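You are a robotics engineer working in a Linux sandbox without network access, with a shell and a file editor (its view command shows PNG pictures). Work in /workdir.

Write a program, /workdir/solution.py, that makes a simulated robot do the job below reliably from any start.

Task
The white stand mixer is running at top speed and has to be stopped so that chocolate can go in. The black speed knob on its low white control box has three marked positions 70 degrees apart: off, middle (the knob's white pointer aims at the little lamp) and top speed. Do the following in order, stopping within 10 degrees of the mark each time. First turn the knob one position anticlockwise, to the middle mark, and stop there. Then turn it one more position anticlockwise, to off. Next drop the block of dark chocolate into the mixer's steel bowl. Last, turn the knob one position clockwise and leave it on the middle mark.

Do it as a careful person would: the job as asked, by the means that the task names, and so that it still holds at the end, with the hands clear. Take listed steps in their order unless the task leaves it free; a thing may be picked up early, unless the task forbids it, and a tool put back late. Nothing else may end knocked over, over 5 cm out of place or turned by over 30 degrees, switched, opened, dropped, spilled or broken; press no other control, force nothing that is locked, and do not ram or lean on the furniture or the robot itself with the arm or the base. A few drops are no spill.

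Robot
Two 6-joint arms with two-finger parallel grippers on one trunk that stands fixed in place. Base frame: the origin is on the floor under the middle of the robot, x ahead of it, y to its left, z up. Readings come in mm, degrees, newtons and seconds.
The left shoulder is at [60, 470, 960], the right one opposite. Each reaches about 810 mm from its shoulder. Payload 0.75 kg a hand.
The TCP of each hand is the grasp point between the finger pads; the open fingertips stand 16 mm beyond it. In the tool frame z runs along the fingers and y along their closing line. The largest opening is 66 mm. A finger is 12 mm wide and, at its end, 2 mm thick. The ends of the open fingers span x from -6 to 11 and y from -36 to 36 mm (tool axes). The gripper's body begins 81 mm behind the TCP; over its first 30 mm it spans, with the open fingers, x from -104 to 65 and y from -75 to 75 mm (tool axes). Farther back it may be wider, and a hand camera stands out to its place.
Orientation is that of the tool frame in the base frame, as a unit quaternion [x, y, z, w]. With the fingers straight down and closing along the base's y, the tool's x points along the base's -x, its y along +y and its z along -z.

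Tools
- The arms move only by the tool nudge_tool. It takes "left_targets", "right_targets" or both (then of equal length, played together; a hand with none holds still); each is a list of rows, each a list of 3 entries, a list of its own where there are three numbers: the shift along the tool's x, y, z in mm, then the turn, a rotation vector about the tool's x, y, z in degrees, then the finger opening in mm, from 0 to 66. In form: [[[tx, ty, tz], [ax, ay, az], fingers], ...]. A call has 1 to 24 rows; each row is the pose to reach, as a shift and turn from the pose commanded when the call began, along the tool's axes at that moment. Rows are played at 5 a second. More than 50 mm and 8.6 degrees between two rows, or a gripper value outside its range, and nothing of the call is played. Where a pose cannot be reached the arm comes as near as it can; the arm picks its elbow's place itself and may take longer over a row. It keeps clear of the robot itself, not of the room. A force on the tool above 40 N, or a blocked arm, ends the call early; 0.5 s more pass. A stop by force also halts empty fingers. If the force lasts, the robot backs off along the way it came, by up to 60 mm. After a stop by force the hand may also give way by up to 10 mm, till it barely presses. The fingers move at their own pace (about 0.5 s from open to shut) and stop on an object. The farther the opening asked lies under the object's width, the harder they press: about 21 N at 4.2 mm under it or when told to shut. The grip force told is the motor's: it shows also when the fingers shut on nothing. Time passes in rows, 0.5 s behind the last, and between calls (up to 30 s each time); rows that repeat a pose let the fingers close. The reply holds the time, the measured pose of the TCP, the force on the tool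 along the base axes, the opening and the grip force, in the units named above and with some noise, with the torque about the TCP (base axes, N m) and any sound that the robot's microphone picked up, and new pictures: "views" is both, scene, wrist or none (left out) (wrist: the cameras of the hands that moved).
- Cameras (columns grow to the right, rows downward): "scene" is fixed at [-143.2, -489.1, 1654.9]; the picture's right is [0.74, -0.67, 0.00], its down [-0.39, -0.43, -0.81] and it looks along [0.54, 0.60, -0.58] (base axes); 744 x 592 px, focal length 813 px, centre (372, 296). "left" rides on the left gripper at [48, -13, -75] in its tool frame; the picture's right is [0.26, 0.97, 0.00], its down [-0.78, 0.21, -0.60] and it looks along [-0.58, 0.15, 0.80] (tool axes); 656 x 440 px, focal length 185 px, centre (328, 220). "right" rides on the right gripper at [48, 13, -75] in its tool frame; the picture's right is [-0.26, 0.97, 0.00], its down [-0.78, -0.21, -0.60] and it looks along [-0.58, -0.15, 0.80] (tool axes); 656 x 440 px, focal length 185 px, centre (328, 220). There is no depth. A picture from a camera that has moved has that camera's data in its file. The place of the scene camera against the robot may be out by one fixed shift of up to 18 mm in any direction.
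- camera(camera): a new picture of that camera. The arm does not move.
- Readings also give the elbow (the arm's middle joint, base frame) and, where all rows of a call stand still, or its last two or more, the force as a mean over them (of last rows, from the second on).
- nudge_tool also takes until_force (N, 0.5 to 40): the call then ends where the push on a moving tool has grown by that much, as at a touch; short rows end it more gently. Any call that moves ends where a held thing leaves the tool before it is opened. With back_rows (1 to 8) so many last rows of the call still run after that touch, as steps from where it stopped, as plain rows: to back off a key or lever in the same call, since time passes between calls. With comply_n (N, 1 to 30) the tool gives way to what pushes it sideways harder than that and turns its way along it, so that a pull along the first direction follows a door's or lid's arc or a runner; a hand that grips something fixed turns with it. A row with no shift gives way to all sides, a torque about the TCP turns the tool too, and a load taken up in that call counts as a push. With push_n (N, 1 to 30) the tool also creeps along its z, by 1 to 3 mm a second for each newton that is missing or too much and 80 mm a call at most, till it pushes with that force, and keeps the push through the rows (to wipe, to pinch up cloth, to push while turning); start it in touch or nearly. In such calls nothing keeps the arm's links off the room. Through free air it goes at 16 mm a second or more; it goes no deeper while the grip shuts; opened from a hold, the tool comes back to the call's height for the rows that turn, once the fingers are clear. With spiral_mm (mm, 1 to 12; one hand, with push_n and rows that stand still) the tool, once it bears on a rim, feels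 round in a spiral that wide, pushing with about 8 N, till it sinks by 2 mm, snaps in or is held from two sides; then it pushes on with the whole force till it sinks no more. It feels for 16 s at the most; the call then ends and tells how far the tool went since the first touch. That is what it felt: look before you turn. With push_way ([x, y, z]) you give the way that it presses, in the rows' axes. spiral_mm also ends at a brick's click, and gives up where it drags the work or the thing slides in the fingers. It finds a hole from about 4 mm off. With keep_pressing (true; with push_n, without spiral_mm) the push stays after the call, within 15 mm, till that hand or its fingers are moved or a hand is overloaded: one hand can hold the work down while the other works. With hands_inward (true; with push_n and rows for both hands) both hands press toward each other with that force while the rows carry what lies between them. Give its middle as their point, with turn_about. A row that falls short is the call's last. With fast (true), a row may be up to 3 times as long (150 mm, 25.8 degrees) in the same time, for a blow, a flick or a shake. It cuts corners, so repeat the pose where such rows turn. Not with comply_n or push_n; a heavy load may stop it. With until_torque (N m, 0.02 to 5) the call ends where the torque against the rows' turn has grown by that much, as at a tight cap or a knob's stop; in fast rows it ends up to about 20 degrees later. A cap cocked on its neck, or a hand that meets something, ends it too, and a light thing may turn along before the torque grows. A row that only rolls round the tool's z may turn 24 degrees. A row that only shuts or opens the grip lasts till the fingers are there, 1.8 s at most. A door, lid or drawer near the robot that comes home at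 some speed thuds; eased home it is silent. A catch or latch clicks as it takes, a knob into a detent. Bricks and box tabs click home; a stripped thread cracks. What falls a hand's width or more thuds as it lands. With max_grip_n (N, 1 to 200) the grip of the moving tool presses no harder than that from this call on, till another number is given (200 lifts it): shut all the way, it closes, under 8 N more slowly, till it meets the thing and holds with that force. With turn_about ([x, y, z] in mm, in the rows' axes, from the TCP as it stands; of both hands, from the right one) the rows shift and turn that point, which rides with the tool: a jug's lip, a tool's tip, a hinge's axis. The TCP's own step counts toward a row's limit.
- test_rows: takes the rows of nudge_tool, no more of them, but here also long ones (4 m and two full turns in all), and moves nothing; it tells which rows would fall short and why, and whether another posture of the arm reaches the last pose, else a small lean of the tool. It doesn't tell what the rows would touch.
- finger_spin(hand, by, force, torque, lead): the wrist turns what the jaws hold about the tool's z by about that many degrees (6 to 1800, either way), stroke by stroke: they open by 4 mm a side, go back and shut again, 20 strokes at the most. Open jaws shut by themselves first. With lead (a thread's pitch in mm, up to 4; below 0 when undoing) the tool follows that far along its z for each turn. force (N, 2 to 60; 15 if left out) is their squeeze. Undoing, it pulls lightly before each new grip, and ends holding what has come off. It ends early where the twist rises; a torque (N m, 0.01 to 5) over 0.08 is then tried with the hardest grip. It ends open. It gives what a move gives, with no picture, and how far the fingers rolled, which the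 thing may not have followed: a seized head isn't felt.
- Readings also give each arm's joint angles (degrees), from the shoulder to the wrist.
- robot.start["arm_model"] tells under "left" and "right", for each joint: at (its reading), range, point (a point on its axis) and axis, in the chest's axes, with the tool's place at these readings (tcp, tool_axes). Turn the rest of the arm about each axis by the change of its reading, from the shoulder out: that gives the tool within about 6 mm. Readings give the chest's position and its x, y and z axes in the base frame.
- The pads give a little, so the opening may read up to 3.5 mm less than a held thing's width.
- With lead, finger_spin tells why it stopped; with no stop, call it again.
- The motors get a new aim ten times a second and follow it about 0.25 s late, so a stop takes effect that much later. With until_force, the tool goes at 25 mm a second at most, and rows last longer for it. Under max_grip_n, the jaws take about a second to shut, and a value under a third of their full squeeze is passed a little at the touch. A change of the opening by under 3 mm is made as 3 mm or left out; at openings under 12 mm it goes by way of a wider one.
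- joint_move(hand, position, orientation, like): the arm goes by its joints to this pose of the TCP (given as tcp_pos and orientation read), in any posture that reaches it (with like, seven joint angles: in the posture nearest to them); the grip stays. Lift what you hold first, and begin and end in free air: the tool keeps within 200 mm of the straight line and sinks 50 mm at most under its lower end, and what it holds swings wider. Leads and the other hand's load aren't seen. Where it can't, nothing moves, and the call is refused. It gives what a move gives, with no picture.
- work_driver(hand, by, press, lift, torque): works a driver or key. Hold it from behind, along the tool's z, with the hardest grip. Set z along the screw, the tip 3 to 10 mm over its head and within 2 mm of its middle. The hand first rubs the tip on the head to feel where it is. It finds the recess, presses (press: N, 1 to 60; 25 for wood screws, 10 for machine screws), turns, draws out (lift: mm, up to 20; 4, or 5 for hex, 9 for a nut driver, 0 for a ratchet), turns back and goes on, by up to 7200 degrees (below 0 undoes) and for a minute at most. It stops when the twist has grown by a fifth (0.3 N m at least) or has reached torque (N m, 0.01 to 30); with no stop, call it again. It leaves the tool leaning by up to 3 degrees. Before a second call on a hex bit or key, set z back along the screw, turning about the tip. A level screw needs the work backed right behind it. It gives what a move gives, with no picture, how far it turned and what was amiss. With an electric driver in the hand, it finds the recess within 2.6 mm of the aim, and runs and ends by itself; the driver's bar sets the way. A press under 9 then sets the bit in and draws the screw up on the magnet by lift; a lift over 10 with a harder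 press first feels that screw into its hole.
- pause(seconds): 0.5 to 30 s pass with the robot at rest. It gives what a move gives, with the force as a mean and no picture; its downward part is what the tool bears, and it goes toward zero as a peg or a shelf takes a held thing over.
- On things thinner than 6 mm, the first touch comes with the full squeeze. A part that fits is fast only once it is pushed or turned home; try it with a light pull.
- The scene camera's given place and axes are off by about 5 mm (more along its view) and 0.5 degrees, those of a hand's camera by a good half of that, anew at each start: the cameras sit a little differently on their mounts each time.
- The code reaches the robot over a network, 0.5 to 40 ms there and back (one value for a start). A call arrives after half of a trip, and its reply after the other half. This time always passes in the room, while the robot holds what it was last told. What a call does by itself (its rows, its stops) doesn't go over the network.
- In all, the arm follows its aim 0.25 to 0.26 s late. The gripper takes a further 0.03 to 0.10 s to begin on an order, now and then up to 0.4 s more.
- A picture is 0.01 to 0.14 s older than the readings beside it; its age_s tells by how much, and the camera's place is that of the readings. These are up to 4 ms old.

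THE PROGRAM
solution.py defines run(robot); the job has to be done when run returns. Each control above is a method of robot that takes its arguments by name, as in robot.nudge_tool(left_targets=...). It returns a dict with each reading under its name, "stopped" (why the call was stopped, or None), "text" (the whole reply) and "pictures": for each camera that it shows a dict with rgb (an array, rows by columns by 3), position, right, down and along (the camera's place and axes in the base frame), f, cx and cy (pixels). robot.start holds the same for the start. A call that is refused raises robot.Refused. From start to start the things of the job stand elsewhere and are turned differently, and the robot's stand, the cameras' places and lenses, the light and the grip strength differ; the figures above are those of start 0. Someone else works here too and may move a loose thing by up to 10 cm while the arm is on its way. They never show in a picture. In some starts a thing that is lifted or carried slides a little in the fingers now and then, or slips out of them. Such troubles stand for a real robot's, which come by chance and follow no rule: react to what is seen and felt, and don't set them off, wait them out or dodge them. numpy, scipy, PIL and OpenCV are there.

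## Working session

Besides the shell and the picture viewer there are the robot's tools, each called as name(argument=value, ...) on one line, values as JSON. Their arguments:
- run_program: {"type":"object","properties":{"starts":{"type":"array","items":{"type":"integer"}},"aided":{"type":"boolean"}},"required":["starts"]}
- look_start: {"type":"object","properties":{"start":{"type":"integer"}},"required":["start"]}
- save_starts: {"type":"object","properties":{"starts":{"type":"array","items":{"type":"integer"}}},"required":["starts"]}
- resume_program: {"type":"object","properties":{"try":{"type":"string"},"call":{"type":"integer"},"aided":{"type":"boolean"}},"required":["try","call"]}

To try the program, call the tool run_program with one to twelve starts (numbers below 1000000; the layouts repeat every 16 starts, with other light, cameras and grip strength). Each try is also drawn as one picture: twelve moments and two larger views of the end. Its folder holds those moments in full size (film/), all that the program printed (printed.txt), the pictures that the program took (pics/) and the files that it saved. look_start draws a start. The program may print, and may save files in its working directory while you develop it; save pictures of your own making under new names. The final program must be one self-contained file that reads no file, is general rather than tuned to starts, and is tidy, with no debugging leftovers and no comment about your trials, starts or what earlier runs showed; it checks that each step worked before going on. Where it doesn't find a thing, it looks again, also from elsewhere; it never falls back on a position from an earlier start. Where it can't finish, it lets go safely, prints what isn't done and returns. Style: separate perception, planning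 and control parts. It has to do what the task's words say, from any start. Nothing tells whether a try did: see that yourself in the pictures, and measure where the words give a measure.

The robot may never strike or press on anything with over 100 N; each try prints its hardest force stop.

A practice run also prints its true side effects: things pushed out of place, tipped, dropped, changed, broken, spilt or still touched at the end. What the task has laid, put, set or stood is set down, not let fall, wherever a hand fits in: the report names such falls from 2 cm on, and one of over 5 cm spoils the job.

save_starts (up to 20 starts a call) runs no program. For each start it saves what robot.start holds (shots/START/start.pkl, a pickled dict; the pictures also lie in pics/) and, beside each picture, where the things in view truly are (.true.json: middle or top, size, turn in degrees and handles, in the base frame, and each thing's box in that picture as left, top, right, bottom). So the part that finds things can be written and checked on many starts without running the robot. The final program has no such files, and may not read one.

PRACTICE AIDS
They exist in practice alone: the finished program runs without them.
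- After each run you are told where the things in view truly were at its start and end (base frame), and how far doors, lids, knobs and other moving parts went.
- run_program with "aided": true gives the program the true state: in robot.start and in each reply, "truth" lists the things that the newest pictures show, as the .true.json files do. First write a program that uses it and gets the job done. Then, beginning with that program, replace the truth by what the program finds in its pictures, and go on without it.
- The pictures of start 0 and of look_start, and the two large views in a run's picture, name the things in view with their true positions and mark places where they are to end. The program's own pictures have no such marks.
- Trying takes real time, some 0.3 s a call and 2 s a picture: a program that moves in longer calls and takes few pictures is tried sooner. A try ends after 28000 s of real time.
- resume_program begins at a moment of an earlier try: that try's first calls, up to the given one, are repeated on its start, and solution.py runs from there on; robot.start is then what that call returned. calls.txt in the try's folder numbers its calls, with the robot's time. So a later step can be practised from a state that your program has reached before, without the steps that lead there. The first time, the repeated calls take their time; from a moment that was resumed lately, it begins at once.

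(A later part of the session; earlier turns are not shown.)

View /workdir/dev/tmp.png

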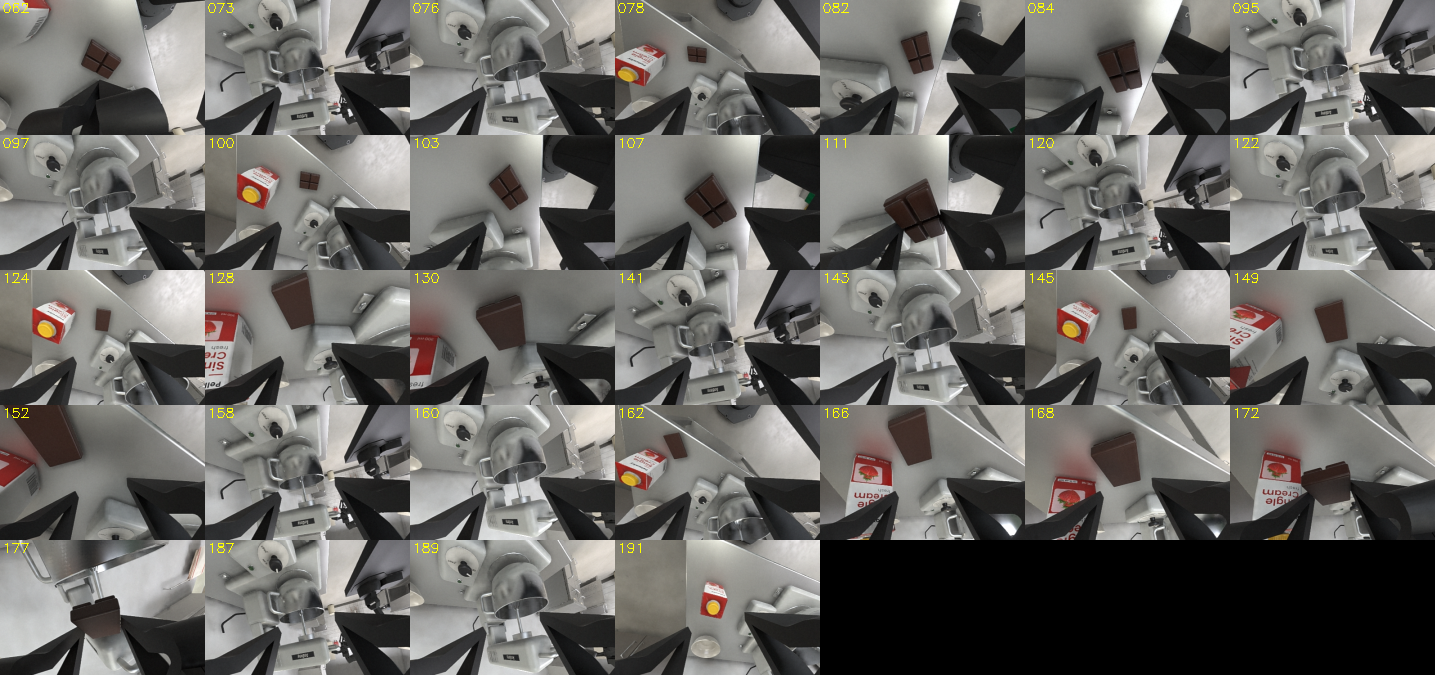

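View /workdir/runs/015_start117/film.png

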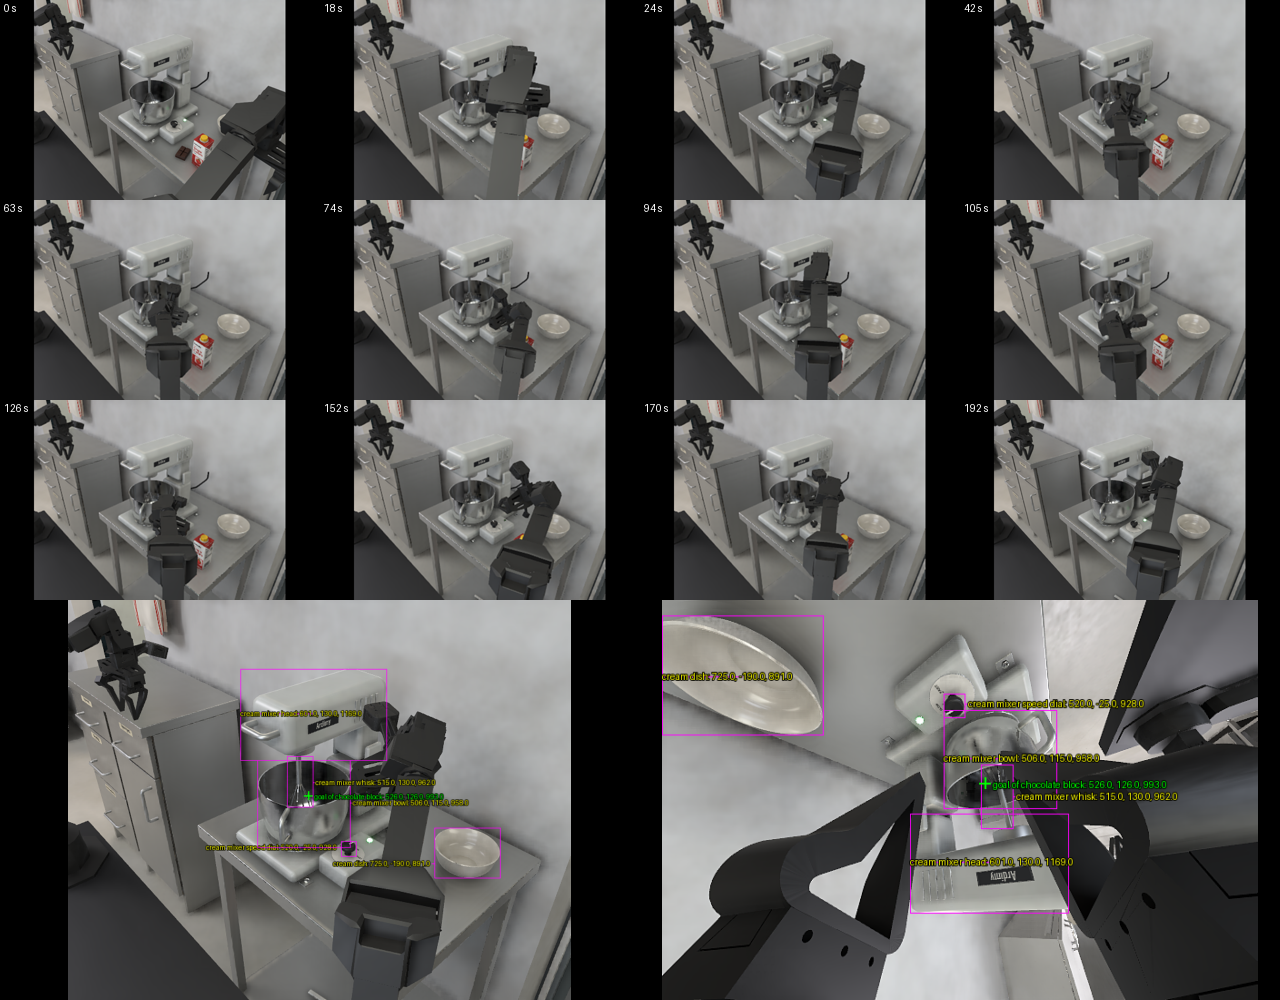

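```bash
cd /workdir && cmp solution.py dev/sol.py && echo same && wc solution.py && ls
```

```text
same
 1452  8343 69342 solution.py
dev
pics
runs
shots
solution.py
start0
```

```bash
cd /workdir && sed -n 1,420p solution.py
```

```text
"""Stop the stand mixer in two steps, drop the chocolate in, and restart it on the middle mark.

The file has four parts: geometry and the sizes of the things, perception, planning, control.
Lengths are in mm and angles in degrees.  The mixer's frame has its origin in the middle of the
knob's head, x toward the lamp and z up.  Only the right arm works.
"""
import functools
import itertools
from collections import namedtuple

import cv2
import numpy as np
from scipy import ndimage
from scipy.optimize import least_squares
from scipy.spatial.transform import Rotation

# ======================================================================================
# Geometry and the sizes of the things
# ======================================================================================

UP = np.array([0.0, 0.0, 1.0])


def turn(vector):
    """The rotation matrix of a rotation vector."""
    return Rotation.from_rotvec(vector, degrees=True).as_matrix()


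def turn_of(matrix):
    """The rotation vector of a rotation matrix."""
    return Rotation.from_matrix(matrix).as_rotvec(degrees=True)


def heading(angle):
    """Level unit vectors at these angles from the x axis."""
    a = np.radians(angle)
    return np.stack([np.cos(a), np.sin(a), np.zeros_like(a)], -1)


def bearing(vector):
    return float(np.degrees(np.arctan2(vector[1], vector[0])))


def wrap(angle):
    return (angle + 180.0) % 360.0 - 180.0


class Pose:
    """A rigid placement; calling it maps points from its own frame to the outer one."""

    def __init__(self, p=(0, 0, 0), R=None):
        self.p = np.array(p, float)
        self.R = np.eye(3) if R is None else np.array(R, float)

    def __call__(self, points):
        return np.asarray(points, float) @ self.R.T + self.p

    def __matmul__(self, other):
        return Pose(self(other.p), self.R @ other.R)

    def local(self, points):
        return (np.asarray(points, float) - self.p) @ self.R

    def inverse(self):
        return Pose(-self.p @ self.R, self.R.T)

    def shifted(self, shift):
        return Pose(self.p + shift, self.R)


def upright(p, yaw):
    return Pose(p, turn(UP * yaw))


def leaning(tilt, azimuth):
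    """Tool axes with a level closing line and the wrist leaning from upright toward azimuth."""
    back = heading(azimuth) * np.sin(np.radians(tilt)) + UP * np.cos(np.radians(tilt))
    closing = heading(azimuth - 90.0)
    return np.column_stack([np.cross(back, closing), closing, -back])


def ring(radius, z, x=0.0, count=48):
    return heading(np.arange(count) * 360.0 / count) * radius + (x, 0.0, z)


def corners(xs, ys, zs):
    return np.array(list(itertools.product(xs, ys, zs)), float)


class Kinematics:
    """The right arm with its elbow up.  Joints: base, shoulder, elbow and three of the wrist."""

    def __init__(self, start):
        chest = Pose(start["chest position"], np.transpose(start["chest axes"]))
        model = start["arm_model"]["right"]
        chain = chest([model["point"][1], model["point"][3], model["point"][5], model["tcp"]])
        self.shoulder = chain[0]
        self.upper, self.fore, self.hand = np.linalg.norm(np.diff(chain, axis=0), axis=1)

    def wrist(self, pose):
        """The wrist's middle as seen from the shoulder."""
        return pose.p - self.hand * pose.R[:, 2] - self.shoulder

    def joints(self, pose):
        wrist = self.wrist(pose)
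        span = min(np.linalg.norm(wrist), self.upper + self.fore - 0.01)
        at_shoulder = np.arccos((self.upper ** 2 + span ** 2 - self.fore ** 2) / (2 * self.upper * span))
        at_elbow = np.arccos((self.upper ** 2 + self.fore ** 2 - span ** 2) / (2 * self.upper * self.fore))
        lean = np.arctan2(np.hypot(*wrist[:2]), wrist[2]) - at_shoulder
        arm = np.r_[bearing(wrist), np.degrees([lean, np.pi - at_elbow])]
        forearm = Rotation.from_euler("ZY", (arm[0], arm[1] + arm[2]), degrees=True)
        return np.r_[arm, (forearm.inv() * Rotation.from_matrix(pose.R)).as_euler("ZYZ", degrees=True)]

    def pose(self, q):
        upper = Rotation.from_euler("ZY", q[:2], degrees=True)
        forearm = Rotation.from_euler("ZY", (q[0], q[1] + q[2]), degrees=True)
        tool = forearm * Rotation.from_euler("ZYZ", q[3:], degrees=True)
        reach = upper.apply(UP * self.upper) + forearm.apply(UP * self.fore) + tool.apply(UP * self.hand)
        return Pose(self.shoulder + reach, tool.as_matrix())

    def reaches(self, pose):
        """Whether the arm gets there, not quite stretched and with its wrist bent."""
        if not 200 < np.linalg.norm(self.wrist(pose)) < self.upper + self.fore - 14:
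            return False
        q = self.joints(pose)
        return q[1] < 76 and abs(q[3]) < 120 and 14 < q[4] < 120 and abs(q[5]) < 165


# The marks to stop at, as the pointer's angle from the lamp; anticlockwise counts up.
MIDDLE, OFF = 0.0, 70.0

KNOB_RADIUS, KNOB_TOP, KNOB_EDGE, STEM_RADIUS = 15.6, 4.9, 2.9, 7.0
POINTER_LEVEL = 6.1
DIAL_RADIUS, DIAL_LEVEL = 36.3, -20.0
LAMP_RADIUS, LAMP = 7.4, np.array([70.3, 0.0, -18.6])
PLATES = np.array([(10.5, 93.1, 254.0), (10.5, 216.9, 254.0)])
PLATE_HALF = np.array([42.4, 0.0, 9.8])
TABLE_LEVEL, BASE_LEVEL, BOX_LEVEL = -71.3, -41.3, -21.3
WHISK = np.array([-5.0, 155.0, 0.0])
RIM_RADIUS, RIM_LEVEL, HANDLE_RADIUS = 101.0, 94.2, 5.5
CHOCOLATE = np.array([60.0, 44.0, 17.0])
CARTON_SIDE, CARTON_SHOULDER, CARTON_HEIGHT = 57.0, 120.0, 136.0
FULL_OPENING = 66.0

# The space in front of the robot in which the mixer is looked for, in the base frame.
WORK_MIDDLE, WORK_RADIUS = np.array([400.0, 0.0, 950.0]), 900.0


# ======================================================================================
# Perception
# ======================================================================================

# A convex body whose outline is looked for.  Its sign is 1 if it is darker than what lies
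# around it, -1 if it is lighter and 0 if it may be either; count is the number of probes.
Shape = namedtuple("Shape", "points sign count weight")


def mixer_shapes(plate=PLATES[0]):
    """The parts that the mixer is known by, with one of its two name plates."""
    knob = [ring(KNOB_RADIUS - KNOB_EDGE * (1 - np.cos(a)), side * (KNOB_TOP - KNOB_EDGE * (1 - np.sin(a))))
            for a in np.radians([0, 30, 60, 90]) for side in (-1, 1)]
    return {
        "knob": Shape(np.vstack(knob), 1, 50, 1.0),
        "stem": Shape(np.vstack([ring(STEM_RADIUS, DIAL_LEVEL), ring(STEM_RADIUS, -KNOB_TOP)]), 1, 20, 1.0),
        "dial": Shape(ring(DIAL_RADIUS, DIAL_LEVEL, count=90), 0, 50, 0.5),
        "lamp": Shape(ring(LAMP_RADIUS, LAMP[2], LAMP[0]), 0, 16, 1.0),
        "plate": Shape(plate + PLATE_HALF * corners((-1, 1), (0,), (-1, 1)), 1, 40, 1.0),
    }


def sample(image, uv):
    """The image's values at these pixels, 0 outside it."""
    uv = np.asarray(uv, np.float32)
    flat = uv.reshape(-1, uv.shape[-2], 2)
    values = cv2.remap(image, flat[..., 0], flat[..., 1], cv2.INTER_LINEAR)
    return values.reshape(uv.shape[:-1] + image.shape[2:])


def blur(image, sigma):
    return cv2.GaussianBlur(image, (0, 0), sigma)


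class View:
    """A picture with its camera; free marks the pixels that the hand does not cover."""

    def __init__(self, picture):
        self.rgb = blur(np.asarray(picture["rgb"], np.float32), 0.6)
        self.grey = self.rgb.mean(2)
        self.free = np.ones_like(self.grey)
        axes = np.column_stack([picture[name] for name in ("right", "down", "along")])
        self.pose = Pose(picture["position"], Rotation.from_matrix(axes).as_matrix())
        self.focal = picture["f"]
        self.centre = np.array([picture["cx"], picture["cy"]]) - 0.5

    def depth(self, points):
        return self.pose.local(points)[..., 2]

    def project(self, points):
        seen = self.pose.local(points)
        return self.centre + self.focal * seen[..., :2] / np.maximum(seen[..., 2:], 1.0)

    def rays(self, uv):
        """The directions of these pixels, scaled to unit depth."""
        flat = (np.asarray(uv, float) - self.centre) / self.focal
        return np.concatenate([flat, np.ones_like(flat[..., :1])], -1) @ self.pose.R.T

    def on_level(self, uv, z):
        rays = self.rays(uv)
        return self.pose.p + rays * (z - self.pose.p[2]) / rays[..., 2:]

    def paint(self, mask, points, value):
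        """Fills the outline of a convex body in a mask."""
        hull = cv2.convexHull(self.project(points).round().astype(np.int32))
        return cv2.fillConvexPoly(mask, hull, value)

    def cover_hand(self, tool, opening):
        """Marks the fingers and the gripper's body as not free."""
        half = opening / 2
        blade = np.vstack([corners((-3.5, 8.5), (half - 0.7, half + 3), (17,)),
                           corners((-20, 21), (half + 1.5, half + 24), (-42,))])
        knuckle = np.vstack([corners((-20, x), (half + 1, half + 27), (z,))
                             for x, z in ((22, -40), (30, -49), (32, -60))])
        slide = corners((-22, 30), (half - 6, half + 29), (-58, -70))
        for part, side in itertools.product((blade, knuckle, slide), (-1, 1)):
            self.paint(self.free, tool(part * (1, side, 1)), 0)
        self.free[int(0.9 * len(self.free)):] = 0


# ---- fitting outlines ----------------------------------------------------------------

def outline(view, pose, shape):
    """Points of a shape on its outline, in its own frame, and the outline's normals."""
    points = shape.points
    if view.depth(pose(points)).min() < 10:
        return np.zeros((0, 3)), np.zeros((0, 2))
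    uv = view.project(pose(points))
    first = cv2.convexHull(uv.astype(np.float32), returnPoints=False).ravel()
    second = np.roll(first, -1)
    sides = uv[second] - uv[first]
    lengths = np.linalg.norm(sides, axis=1) + 1e-9
    ends = np.cumsum(lengths)
    at = (np.arange(shape.count) + 0.5) / shape.count * ends[-1]
    k = np.searchsorted(ends, at)
    share = ((ends[k] - at) / lengths[k])[:, None]
    normals = np.column_stack([sides[k, 1], -sides[k, 0]]) / lengths[k, None]
    return points[first[k]] * share + points[second[k]] * (1 - share), normals


def find_edges(view, image, uv, normals, sign, reach):
    """For each probe: how far out its edge lies, whether there is one, whether it is in view."""
    steps = np.arange(-reach - 1, reach + 1.01, 0.5)
    lines = uv[:, None] + steps[:, None] * normals[:, None]
    profile, free = sample(image, lines), sample(view.free, lines) > 0.99
    slope = profile[:, 2:] - profile[:, :-2]
    slope = (slope * sign if sign else np.abs(slope)) * (free[:, 2:] & free[:, :-2])
    low, mid, high, steps = slope[:, :-2], slope[:, 1:-1], slope[:, 2:], steps[2:-2]
    peaks = mid * ((mid >= low) & (mid > high) & (low > 0) & (high > 0))
    best = np.arange(len(uv)), np.argmax(peaks * np.exp(-0.5 * (steps / reach) ** 2), 1)
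    between = (high - low)[best] / np.maximum((2 * mid - low - high)[best], 1e-6)
    found = peaks[best] > (6.0 if sign else 2.5)
    return steps[best[1]] + 0.25 * np.clip(between, -1, 1), found, free[:, free.shape[1] // 2]


Fit = namedtuple("Fit", "x pose support")


def fit_outlines(views, shapes, place, spread, reaches, start=None, image=lambda view: view.grey):
    """Moves a thing, placed at place(x), until its outlines lie on the pictures' edges.

    x is expected within spread of zero.  Edges are looked for within each of the reaches
    (pixels) in turn.  The support tells, for each shape, what share of it lies on an edge.
    """
    spread = np.asarray(spread, float)
    x = np.zeros(len(spread)) if start is None else np.array(start, float)
    images = [image(view) for view in views]
    for reach in reaches:
        probes = []
        for (view, values), (name, shape) in itertools.product(zip(views, images), shapes.items()):
            points, normals = outline(view, place(x), shape)
            if len(points):
                uv = view.project(place(x)(points))
                offset, found, _ = find_edges(view, values, uv, normals, shape.sign, reach)
                edges = uv + offset[:, None] * normals
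                probes.append((name, view, points[found], normals[found], edges[found]))
        if not probes:
            return Fit(x, place(x), dict.fromkeys(shapes, 0.0))

        def misses(trial):
            pose = place(trial)
            return np.concatenate([((view.project(pose(points)) - edges) * normals).sum(1)
                                   for _, view, points, normals, edges in probes])

        names = np.concatenate([[probe[0]] * len(probe[2]) for probe in probes])
        trust = np.array([shapes[name].weight for name in names]) ** 2
        for _ in range(3):
            miss = misses(x)
            slopes = np.column_stack([(misses(x + step) - miss) / 0.01 for step in np.eye(len(x)) * 0.01])
            weighted = slopes.T * trust / (1 + (4 * miss / reach) ** 2)
            x = x - np.linalg.solve(weighted @ slopes + np.diag(spread ** -2), weighted @ miss + x / spread ** 2)
    close = np.abs(misses(x)) < 0.9
    support = {name: close[names == name].sum() / (shape.count * len(views)) for name, shape in shapes.items()}
    return Fit(x, place(x), support)


def best_start(views, shapes, place, trials, limit=25.0):
    """The trial x at which the shapes' outlines meet the most edges."""
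    scores = np.zeros(len(trials))
    poses = [place(x) for x in trials]
    for view in views:
        smooth = blur(view.grey, 1.0)
        gradient = np.dstack(np.gradient(smooth)[::-1]) * view.free[..., None]
        for shape in shapes:
            points, normals = outline(view, place(np.zeros(trials.shape[1])), shape)
            if len(points):
                uv = view.project(np.array([pose(points) for pose in poses]))
                slope = (sample(gradient, uv) * normals).sum(-1)
                scores += np.clip(slope * shape.sign if shape.sign else np.abs(slope), -limit, limit).sum(1)
    return trials[np.argmax(scores)]


def grid(radius, step, first, second):
    """Trials on a square grid that two directions in the space of x span."""
    steps = np.arange(-radius, radius + step / 2, step)
    return np.array([a * np.asarray(first) + b * np.asarray(second) for a in steps for b in steps])


# ---- the hand's camera ---------------------------------------------------------------

def find_mount(picture, tool, opening):
    """The true place of the hand's camera in the tool frame, from where the fingertips show."""
    view = View(picture)
    view.pose = tool.inverse() @ view.pose
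    half = opening / 2
    tip = np.vstack([corners((-2.4, 7.5), (half, half + 1.7), (16,)),
                     corners((-12.1, 13.8), (half + 2.5, half + 14), (-14,))])
    shapes = {side: Shape(tip * (1, side, 1), 1, 70, 1.0) for side in (-1, 1)}
    start = best_start([view], shapes.values(), Pose, grid(10, 1, *view.pose.R.T[:2]))
    fit = fit_outlines([view], shapes, Pose, [4, 4, 4], (8, 5, 3, 2, 2), start)
    return view.pose.shifted(-fit.x) if min(fit.support.values()) > 0.35 else None


# ---- the mixer -----------------------------------------------------------------------

def knob_candidates(view, count=30):
    """Where round dark spots in light surroundings would lie, were they as large as the knob."""
    light = np.log(cv2.morphologyEx(view.grey, cv2.MORPH_OPEN, np.ones((3, 3))) + 15)
    sigmas = 2.4 * 1.25 ** np.arange(9)
    stack = np.array([blur(light, 1.6 * s) - blur(light, s) for s in sigmas]) * view.free
    level, row, column = np.nonzero((stack == ndimage.maximum_filter(stack, (3, 7, 7))) & (stack > 0.06))
    if not len(level):
        return []
    middles, radii = np.column_stack([column, row]).astype(float), 1.9 * sigmas[level]
    circle = ring(1, 0, count=16)[:, :2] * radii[:, None, None]
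    contrast = (np.percentile(sample(light, middles[:, None] + 1.6 * circle), 25, axis=1)
                - np.median(sample(light, middles[:, None] + 0.5 * circle), axis=1))
    places = view.pose.p + view.rays(middles) * (view.focal * KNOB_RADIUS / radii)[:, None]
    near = np.linalg.norm(places - WORK_MIDDLE, axis=1) < WORK_RADIUS
    return [places[k] for k in np.argsort(-contrast) if near[k] and contrast[k] > 0.2][:count]


def stands_on_dial(view, knob):
    """Whether a knob at this place is dark and has an evenly light dial around it."""
    around = view.project(knob + ring(31, DIAL_LEVEL, count=24))
    hidden = np.linalg.norm(around - view.project(knob), axis=1) < 1.3 * view.focal * KNOB_RADIUS / view.depth(knob)
    dial = sample(view.grey * view.free, around[~hidden]) if (~hidden).sum() > 8 else np.zeros(1)
    dim, bright = np.percentile(dial, (25, 85))
    return bright < 1.4 * dim and np.median(sample(view.grey, view.project(knob + ring(10, 0)))) < 0.6 * dim


def mixer_guesses(view, spot, plate):
    """Places and yaws, for a knob on the sight line through spot, that explain plate and lamp."""
    rim = np.array([(x, 0, z) for x in (-0.8, -0.4, 0, 0.4, 0.8) for z in (-1, 1)] + [(-1, 0, 0), (1, 0, 0)])
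    border, outward = plate + rim * PLATE_HALF, rim * (np.abs(rim) == 1)
    probes = np.vstack([border + 6 * outward, border - 5 * outward, ring(16, LAMP[2], LAMP[0], 6), LAMP])
    sight = spot - view.pose.p
    yaws = np.arange(0.0, 360.0, 3.0)
    yaws = yaws[np.sign(plate[1] - WHISK[1]) * heading(yaws + 90) @ sight < 0]
    knobs = view.pose.p + np.geomspace(0.65, 1.55, 75)[:, None] * sight
    uv = view.project(knobs[:, None, None] + np.array([upright((0, 0, 0), yaw)(probes) for yaw in yaws]))
    values, free = sample(np.log(view.grey + 15), uv), sample(view.free, uv) > 0.99
    darker = (np.clip(values[..., :12] - values[..., 12:24], -0.6, 0.6) * free[..., :12] * free[..., 12:24]).mean(-1)
    lighter = (values[..., 30] - np.median(values[..., 24:30], -1)) * free[..., 24:].all(-1)
    lighter = np.clip(lighter - values[..., 24:30].std(-1), -0.15, 0.15)
    best = {np.unravel_index(np.argmax(score), score.shape) for score in (darker + lighter, lighter + 0.05 * darker)}
    return [(knobs[i], yaws[j]) for i, j in best]


def find_mixer(view, tilt):
    """The mixer's pose, from a dark knob on a dial with the lamp or a name plate in its place.

    The camera may lean by about tilt from where it is read, and so may the pose that is found.
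    """
    best, best_score = None, 2.9
    for spot, plate in itertools.product(knob_candidates(view), PLATES):
        for knob, yaw in mixer_guesses(view, spot, plate):
            if not stands_on_dial(view, knob):
                continue

            def place(x):
                return Pose(knob + x[:3], turn((x[4], x[5], 0)) @ turn(UP * (yaw + x[3])))

            fit = fit_outlines([view], mixer_shapes(plate), place, [20, 20, 20, 8, tilt, tilt], (4, 3, 3, 2, 2))
            support, score = fit.support, sum(fit.support.values())
            if min(support["knob"], max(support["lamp"], support["plate"])) > 0.65 and score > best_score:
                best, best_score = fit.pose, score
    return best


def across(direction):
    """Two unit vectors square to a direction and to each other."""
    side = np.cross(direction, UP)
    rise = np.cross(direction, side)
    return side / np.linalg.norm(side), rise / np.linalg.norm(rise)


def locate_hand(view, tool, shift, tilt):
    """The tool's true pose, from how the mixer shows in its camera; None if it does not show.

    The view and tool are in the mixer's frame as believed so far, off by about shift and tilt.
    """
```

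run_program(starts=[124,125,126,127,130,133,136,139,140,141,142,143])

```text
start 124: the program ran to its end; ended at 193 s after 141 calls; force stops 0; side effects: none; picture: runs/016_start124/film.png
truly, at the start (base frame, mm): cream mixer speed dial middle [570.0, -125.0, 928.0], turned to 140.0 degrees (shut 0.0, open 140.0); chocolate block middle [463.0, -178.0, 868.0], turned 95.0 degrees; cream mixer bowl middle [566.0, 20.0, 958.0], turned 55.0 degrees; lid middle [535.0, -310.0, 991.0], turned -90.0 degrees; single cream carton middle [535.0, -310.0, 926.0], turned -90.0 degrees
truly, at the end (base frame, mm): cream mixer speed dial middle [570.0, -125.0, 928.0], turned to 72.6 degrees (shut 0.0, open 140.0); chocolate block middle [595.0, 48.0, 902.0], turned 106.0 degrees; cream mixer bowl middle [567.0, 20.0, 958.0], turned 55.0 degrees; lid middle [535.0, -310.0, 991.0], turned -90.0 degrees; single cream carton middle [535.0, -310.0, 926.0], turned -90.0 degrees; cream mixer head middle [651.0, 30.0, 1169.0], turned to -0.0 degrees (shut 0.0, open 58.0); cream mixer whisk middle [565.0, 30.0, 962.0], turned to 129221.5 degrees (shut 0.0, open 360.0); cream dish middle [775.0, -290.0, 891.0], turned -90.0 degrees
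truly, parts that move: cream mixer speed dial turns from 0 (shut) to 140 (open) degrees: 140 at the start, 3.1 to 140 on the way, 72.6 at the end; cream mixer head turns from 0 (shut) to 58 (open) degrees: -0 at the start, -0 to -0 on the way, -0 at the end; cream mixer whisk turns from 0 (shut) to 360 (open) degrees: 21238.5 at the start, 21238.5 to 129222 on the way, 129222 at the end

start 125: the program ran to its end; ended at 203 s after 120 calls; force stops 0; side effects: none; picture: runs/016_start125/film.png
truly, at the start (base frame, mm): cream mixer speed dial middle [470.0, -75.0, 928.0], turned to 140.0 degrees (shut 0.0, open 140.0); chocolate block middle [385.0, -91.0, 868.0], turned -58.0 degrees; cream mixer bowl middle [472.0, 65.0, 958.0], turned 32.0 degrees; lid middle [435.0, -260.0, 991.0], turned -90.0 degrees; single cream carton middle [435.0, -260.0, 926.0], turned -90.0 degrees
truly, at the end (base frame, mm): cream mixer speed dial middle [470.0, -75.0, 928.0], turned to 70.1 degrees (shut 0.0, open 140.0); chocolate block middle [504.0, 77.0, 902.0], turned 76.0 degrees; cream mixer bowl middle [472.0, 65.0, 958.0], turned 32.0 degrees; lid middle [435.0, -260.0, 991.0], turned -90.0 degrees; single cream carton middle [435.0, -260.0, 926.0], turned -90.0 degrees; cream mixer head middle [551.0, 80.0, 1169.0], turned to -0.0 degrees (shut 0.0, open 58.0); cream mixer whisk middle [465.0, 80.0, 962.0], turned to 78410.1 degrees (shut 0.0, open 360.0); cream dish middle [675.0, -240.0, 891.0], turned -90.0 degrees
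truly, parts that move: cream mixer speed dial turns from 0 (shut) to 140 (open) degrees: 140 at the start, 1.4 to 140 on the way, 70.1 at the end; cream mixer head turns from 0 (shut) to 58 (open) degrees: -0 at the start, -0 to -0 on the way, -0 at the end; cream mixer whisk turns from 0 (shut) to 360 (open) degrees: 20828.2 at the start, 20828.2 to 78410.1 on the way, 78410.1 at the end

start 126: the program ran to its end; ended at 148 s after 93 calls; force stops 0; side effects: none; picture: runs/016_start126/film.png
truly, at the start (base frame, mm): cream mixer speed dial middle [520.0, -75.0, 928.0], turned to 140.0 degrees (shut 0.0, open 140.0); chocolate block middle [406.0, -203.0, 868.0], turned -10.0 degrees; cream mixer bowl middle [529.0, 100.0, 958.0], turned 89.0 degrees; lid middle [485.0, -260.0, 991.0], turned -90.0 degrees; single cream carton middle [485.0, -260.0, 926.0], turned -90.0 degrees; cream mixer head middle [601.0, 80.0, 1169.0], turned to -0.0 degrees (shut 0.0, open 58.0); cream mixer whisk middle [515.0, 80.0, 962.0], turned to 10314.2 degrees (shut 0.0, open 360.0)
truly, at the end (base frame, mm): cream mixer speed dial middle [520.0, -75.0, 928.0], turned to 72.2 degrees (shut 0.0, open 140.0); chocolate block middle [544.0, 137.0, 902.0], turned 8.0 degrees; cream mixer bowl middle [528.0, 100.0, 958.0], turned 89.0 degrees; lid middle [485.0, -260.0, 991.0], turned -90.0 degrees; single cream carton middle [485.0, -260.0, 926.0], turned -90.0 degrees; cream mixer head middle [601.0, 80.0, 1169.0], turned to -0.0 degrees (shut 0.0, open 58.0); cream mixer whisk middle [515.0, 80.0, 962.0], turned to 77059.5 degrees (shut 0.0, open 360.0); cream dish middle [725.0, -240.0, 891.0], turned -90.0 degrees
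truly, parts that move: cream mixer speed dial turns from 0 (shut) to 140 (open) degrees: 140 at the start, 1.4 to 140 on the way, 72.2 at the end; cream mixer head turns from 0 (shut) to 58 (open) degrees: -0 at the start, -0 to -0 on the way, -0 at the end; cream mixer whisk turns from 0 (shut) to 360 (open) degrees: 10314.2 at the start, 10314.2 to 77059.5 on the way, 77059.5 at the end

start 127: the program ran to its end; ended at 178 s after 106 calls; force stops 0; side effects: none; picture: runs/016_start127/film.png
truly, at the start (base frame, mm): cream mixer speed dial middle [470.0, -75.0, 928.0], turned to 140.0 degrees (shut 0.0, open 140.0); chocolate block middle [366.0, -96.0, 868.0], turned -62.0 degrees; cream mixer bowl middle [449.0, 71.0, 958.0], turned -47.0 degrees; lid middle [435.0, -260.0, 991.0], turned -90.0 degrees; single cream carton middle [435.0, -260.0, 926.0], turned -90.0 degrees
truly, at the end (base frame, mm): cream mixer speed dial middle [470.0, -75.0, 928.0], turned to 69.8 degrees (shut 0.0, open 140.0); cream mixer bowl middle [449.0, 71.0, 958.0], turned -46.0 degrees; lid middle [435.0, -260.0, 991.0], turned -90.0 degrees; single cream carton middle [435.0, -260.0, 926.0], turned -90.0 degrees; cream mixer head middle [551.0, 80.0, 1169.0], turned to -0.0 degrees (shut 0.0, open 58.0); cream mixer whisk middle [465.0, 80.0, 962.0], turned to 79314.6 degrees (shut 0.0, open 360.0); cream dish middle [675.0, -240.0, 891.0], turned -90.0 degrees
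truly, parts that move: cream mixer speed dial turns from 0 (shut) to 140 (open) degrees: 140 at the start, 2.6 to 140 on the way, 69.8 at the end; cream mixer head turns from 0 (shut) to 58 (open) degrees: -0 at the start, -0 to -0 on the way, -0 at the end; cream mixer whisk turns from 0 (shut) to 360 (open) degrees: 21224.4 at the start, 21224.4 to 79314.6 on the way, 79314.6 at the end

start 130: the program ran to its end; ended at 156 s after 92 calls; force stops 0; side effects: none; picture: runs/016_start130/film.png
truly, at the start (base frame, mm): cream mixer speed dial middle [470.0, -125.0, 928.0], turned to 140.0 degrees (shut 0.0, open 140.0); chocolate block middle [358.0, -197.0, 868.0], turned -84.0 degrees; cream mixer bowl middle [482.0, 27.0, 958.0], turned 130.0 degrees; lid middle [435.0, -310.0, 991.0], turned -90.0 degrees; cream mixer head middle [551.0, 30.0, 1169.0], turned to -0.0 degrees (shut 0.0, open 58.0); single cream carton middle [435.0, -310.0, 926.0], turned -90.0 degrees; cream mixer whisk middle [465.0, 30.0, 962.0], turned to 10356.7 degrees (shut 0.0, open 360.0)
truly, at the end (base frame, mm): cream mixer speed dial middle [470.0, -125.0, 928.0], turned to 71.6 degrees (shut 0.0, open 140.0); chocolate block middle [450.0, 66.0, 902.0], turned -83.0 degrees; cream mixer bowl middle [481.0, 27.0, 958.0], turned 131.0 degrees; single cream carton middle [435.0, -310.0, 926.0], turned -90.0 degrees; cream mixer head middle [551.0, 30.0, 1169.0], turned to -0.0 degrees (shut 0.0, open 58.0); cream mixer whisk middle [465.0, 30.0, 962.0], turned to 77773.8 degrees (shut 0.0, open 360.0); cream dish middle [675.0, -290.0, 891.0], turned -90.0 degrees
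truly, parts that move: cream mixer speed dial turns from 0 (shut) to 140 (open) degrees: 140 at the start, 1.1 to 140 on the way, 71.6 at the end; cream mixer head turns from 0 (shut) to 58 (open) degrees: -0 at the start, -0 to -0 on the way, -0 at the end; cream mixer whisk turns from 0 (shut) to 360 (open) degrees: 10356.7 at the start, 10356.7 to 77773.8 on the way, 77773.8 at the end

start 133: the program ran to its end; ended at 177 s after 109 calls; force stops 0; side effects: none; picture: runs/016_start133/film.png
truly, at the start (base frame, mm): cream mixer speed dial middle [520.0, -25.0, 928.0], turned to 140.0 degrees (shut 0.0, open 140.0); chocolate block middle [468.0, -131.0, 868.0], turned 17.0 degrees; cream mixer bowl middle [506.0, 115.0, 958.0], turned 29.0 degrees; lid middle [485.0, -210.0, 991.0], turned -90.0 degrees; single cream carton middle [485.0, -210.0, 926.0], turned -90.0 degrees; cream mixer whisk middle [515.0, 130.0, 962.0], turned to 9889.7 degrees (shut 0.0, open 360.0)
truly, at the end (base frame, mm): cream mixer speed dial middle [520.0, -25.0, 928.0], turned to 73.9 degrees (shut 0.0, open 140.0); cream mixer bowl middle [506.0, 115.0, 958.0], turned 30.0 degrees; single cream carton middle [485.0, -210.0, 926.0], turned -90.0 degrees; cream mixer head middle [601.0, 130.0, 1169.0], turned to -0.0 degrees (shut 0.0, open 58.0); cream mixer whisk middle [515.0, 130.0, 962.0], turned to 80752.1 degrees (shut 0.0, open 360.0); cream dish middle [725.0, -190.0, 891.0], turned -90.0 degrees
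truly, parts that move: cream mixer speed dial turns from 0 (shut) to 140 (open) degrees: 140 at the start, 2.5 to 140 on the way, 73.9 at the end; cream mixer whisk turns from 0 (shut) to 360 (open) degrees: 9889.7 at the start, 9889.7 to 80752.1 on the way, 80752.1 at the end; cream mixer head turns from 0 (shut) to 58 (open) degrees: -0 at the start, -0 to -0 on the way, -0 at the end

start 136: the program ran to its end; ended at 199 s after 137 calls; force stops 0; side effects: none; picture: runs/016_start136/film.png
truly, at the start (base frame, mm): cream mixer speed dial middle [520.0, -75.0, 928.0], turned to 140.0 degrees (shut 0.0, open 140.0); chocolate block middle [396.0, -107.0, 868.0], turned -60.0 degrees; cream mixer bowl middle [485.0, 61.0, 958.0], turned 79.0 degrees; lid middle [485.0, -260.0, 991.0], turned -90.0 degrees; single cream carton middle [485.0, -260.0, 926.0], turned -90.0 degrees; cream mixer head middle [601.0, 80.0, 1169.0], turned to -0.0 degrees (shut 0.0, open 58.0); cream mixer whisk middle [515.0, 80.0, 962.0], turned to 10356.7 degrees (shut 0.0, open 360.0)
truly, at the end (base frame, mm): cream mixer speed dial middle [520.0, -75.0, 928.0], turned to 70.1 degrees (shut 0.0, open 140.0); chocolate block middle [462.0, 78.0, 902.0], turned 103.0 degrees; cream mixer bowl middle [484.0, 61.0, 958.0], turned 79.0 degrees; lid middle [485.0, -260.0, 991.0], turned -90.0 degrees; single cream carton middle [485.0, -260.0, 926.0], turned -90.0 degrees; cream mixer head middle [601.0, 80.0, 1169.0], turned to -0.0 degrees (shut 0.0, open 58.0); cream mixer whisk middle [515.0, 80.0, 962.0], turned to 108940.6 degrees (shut 0.0, open 360.0); cream dish middle [725.0, -240.0, 891.0], turned -90.0 degrees
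truly, parts that move: cream mixer speed dial turns from 0 (shut) to 140 (open) degrees: 140 at the start, 2 to 140 on the way, 70.1 at the end; cream mixer head turns from 0 (shut) to 58 (open) degrees: -0 at the start, -0 to -0 on the way, -0 at the end; cream mixer whisk turns from 0 (shut) to 360 (open) degrees: 10356.7 at the start, 10356.7 to 108941 on the way, 108941 at the end

start 139: the program ran to its end; ended at 154 s after 98 calls; force stops 0; side effects: none; picture: runs/016_start139/film.png
truly, at the start (base frame, mm): cream mixer speed dial middle [470.0, -25.0, 928.0], turned to 140.0 degrees (shut 0.0, open 140.0); chocolate block middle [354.0, -51.0, 868.0], turned 40.0 degrees; cream mixer bowl middle [485.0, 134.0, 958.0], turned 87.0 degrees; lid middle [435.0, -210.0, 991.0], turned -90.0 degrees; single cream carton middle [435.0, -210.0, 926.0], turned -90.0 degrees; cream mixer head middle [551.0, 130.0, 1169.0], turned to -0.0 degrees (shut 0.0, open 58.0); cream mixer whisk middle [465.0, 130.0, 962.0], turned to 9889.7 degrees (shut 0.0, open 360.0)
truly, at the end (base frame, mm): cream mixer speed dial middle [470.0, -25.0, 928.0], turned to 70.3 degrees (shut 0.0, open 140.0); chocolate block middle [466.0, 187.0, 924.0], turned 2.0 degrees; cream mixer bowl middle [485.0, 134.0, 958.0], turned 88.0 degrees; lid middle [435.0, -210.0, 991.0], turned -90.0 degrees; single cream carton middle [435.0, -210.0, 926.0], turned -90.0 degrees; cream mixer head middle [551.0, 130.0, 1169.0], turned to -0.0 degrees (shut 0.0, open 58.0); cream mixer whisk middle [465.0, 130.0, 962.0], turned to 84895.8 degrees (shut 0.0, open 360.0); cream dish middle [675.0, -190.0, 891.0], turned -90.0 degrees
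truly, parts that move: cream mixer speed dial turns from 0 (shut) to 140 (open) degrees: 140 at the start, 2.7 to 140 on the way, 70.3 at the end; cream mixer head turns from 0 (shut) to 58 (open) degrees: -0 at the start, -0 to -0 on the way, -0 at the end; cream mixer whisk turns from 0 (shut) to 360 (open) degrees: 9889.7 at the start, 9889.7 to 84895.8 on the way, 84895.8 at the end

start 140: the program ran to its end; ended at 186 s after 132 calls; force stops 0; side effects: none; picture: runs/016_start140/film.png
truly, at the start (base frame, mm): cream mixer speed dial middle [570.0, -125.0, 928.0], turned to 140.0 degrees (shut 0.0, open 140.0); chocolate block middle [463.0, -178.0, 868.0], turned 95.0 degrees; cream mixer bowl middle [566.0, 20.0, 958.0], turned 55.0 degrees; lid middle [535.0, -310.0, 991.0], turned -90.0 degrees; single cream carton middle [535.0, -310.0, 926.0], turned -90.0 degrees
truly, at the end (base frame, mm): cream mixer speed dial middle [570.0, -125.0, 928.0], turned to 72.6 degrees (shut 0.0, open 140.0); chocolate block middle [610.0, 52.0, 902.0], turned 121.0 degrees; cream mixer bowl middle [567.0, 20.0, 958.0], turned 55.0 degrees; lid middle [535.0, -310.0, 991.0], turned -90.0 degrees; single cream carton middle [535.0, -310.0, 926.0], turned -90.0 degrees; cream mixer head middle [651.0, 30.0, 1169.0], turned to -0.0 degrees (shut 0.0, open 58.0); cream mixer whisk middle [565.0, 30.0, 962.0], turned to 118884.4 degrees (shut 0.0, open 360.0); cream dish middle [775.0, -290.0, 891.0], turned -90.0 degrees
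truly, parts that move: cream mixer speed dial turns from 0 (shut) to 140 (open) degrees: 140 at the start, 3.2 to 140 on the way, 72.6 at the end; cream mixer head turns from 0 (shut) to 58 (open) degrees: -0 at the start, -0 to -0 on the way, -0 at the end; cream mixer whisk turns from 0 (shut) to 360 (open) degrees: 21507.4 at the start, 21507.4 to 118884 on the way, 118884 at the end

start 141: the program ran to its end; ended at 168 s after 102 calls; force stops 0; side effects: none; picture: runs/016_start141/film.png
truly, at the start (base frame, mm): cream mixer speed dial middle [470.0, -75.0, 928.0], turned to 140.0 degrees (shut 0.0, open 140.0); chocolate block middle [385.0, -91.0, 868.0], turned -58.0 degrees; cream mixer bowl middle [472.0, 65.0, 958.0], turned 32.0 degrees; single cream carton middle [435.0, -260.0, 926.0], turned -90.0 degrees
truly, at the end (base frame, mm): cream mixer speed dial middle [470.0, -75.0, 928.0], turned to 72.9 degrees (shut 0.0, open 140.0); cream mixer bowl middle [472.0, 65.0, 958.0], turned 32.0 degrees; lid middle [435.0, -260.0, 991.0], turned -90.0 degrees; single cream carton middle [435.0, -260.0, 926.0], turned -90.0 degrees; cream mixer head middle [551.0, 80.0, 1169.0], turned to -0.0 degrees (shut 0.0, open 58.0); cream mixer whisk middle [465.0, 80.0, 962.0], turned to 77188.5 degrees (shut 0.0, open 360.0); cream dish middle [675.0, -240.0, 891.0], turned -90.0 degrees
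truly, parts that move: cream mixer speed dial turns from 0 (shut) to 140 (open) degrees: 140 at the start, 3 to 140 on the way, 72.9 at the end; cream mixer head turns from 0 (shut) to 58 (open) degrees: -0 at the start, -0 to -0 on the way, -0 at the end; cream mixer whisk turns from 0 (shut) to 360 (open) degrees: 21733.8 at the start, 21733.8 to 77188.5 on the way, 77188.5 at the end

start 142: the program ran to its end; ended at 153 s after 96 calls; force stops 0; side effects: none; picture: runs/016_start142/film.png
truly, at the start (base frame, mm): cream mixer speed dial middle [520.0, -75.0, 928.0], turned to 140.0 degrees (shut 0.0, open 140.0); chocolate block middle [406.0, -203.0, 868.0], turned -9.0 degrees; cream mixer bowl middle [529.0, 100.0, 958.0], turned 89.0 degrees; lid middle [485.0, -260.0, 991.0], turned -90.0 degrees; single cream carton middle [485.0, -260.0, 926.0], turned -90.0 degrees
truly, at the end (base frame, mm): cream mixer speed dial middle [520.0, -75.0, 928.0], turned to 71.8 degrees (shut 0.0, open 140.0); cream mixer bowl middle [528.0, 100.0, 958.0], turned 89.0 degrees; lid middle [485.0, -260.0, 991.0], turned -90.0 degrees; single cream carton middle [485.0, -260.0, 926.0], turned -90.0 degrees; cream mixer head middle [601.0, 80.0, 1169.0], turned to -0.0 degrees (shut 0.0, open 58.0); cream mixer whisk middle [515.0, 80.0, 962.0], turned to 80123.0 degrees (shut 0.0, open 360.0); cream dish middle [725.0, -240.0, 891.0], turned -90.0 degrees
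truly, parts that move: cream mixer speed dial turns from 0 (shut) to 140 (open) degrees: 140 at the start, 2 to 140 on the way, 71.8 at the end; cream mixer head turns from 0 (shut) to 58 (open) degrees: -0 at the start, -0 to -0 on the way, -0 at the end; cream mixer whisk turns from 0 (shut) to 360 (open) degrees: 23545.1 at the start, 23545.1 to 80123 on the way, 80123 at the end

start 143: the program ran to its end; ended at 187 s after 111 calls; force stops 0; side effects: none; picture: runs/016_start143/film.png
truly, at the start (base frame, mm): cream mixer speed dial middle [470.0, -75.0, 928.0], turned to 140.0 degrees (shut 0.0, open 140.0); chocolate block middle [366.0, -96.0, 868.0], turned -62.0 degrees; cream mixer bowl middle [449.0, 71.0, 958.0], turned -47.0 degrees; lid middle [435.0, -260.0, 991.0], turned -90.0 degrees; single cream carton middle [435.0, -260.0, 926.0], turned -90.0 degrees
truly, at the end (base frame, mm): cream mixer speed dial middle [470.0, -75.0, 928.0], turned to 69.8 degrees (shut 0.0, open 140.0); chocolate block middle [486.0, 37.0, 902.0], turned -133.0 degrees; cream mixer bowl middle [449.0, 71.0, 958.0], turned -46.0 degrees; lid middle [435.0, -260.0, 991.0], turned -90.0 degrees; single cream carton middle [435.0, -260.0, 926.0], turned -90.0 degrees; cream mixer head middle [551.0, 80.0, 1169.0], turned to -0.0 degrees (shut 0.0, open 58.0); cream mixer whisk middle [465.0, 80.0, 962.0], turned to 81029.1 degrees (shut 0.0, open 360.0); cream dish middle [675.0, -240.0, 891.0], turned -90.0 degrees
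truly, parts that move: cream mixer speed dial turns from 0 (shut) to 140 (open) degrees: 140 at the start, 2.8 to 140 on the way, 69.8 at the end; cream mixer head turns from 0 (shut) to 58 (open) degrees: -0 at the start, -0 to -0 on the way, -0 at the end; cream mixer whisk turns from 0 (shut) to 360 (open) degrees: 20998 at the start, 20998 to 81029.1 on the way, 81029.1 at the end
```

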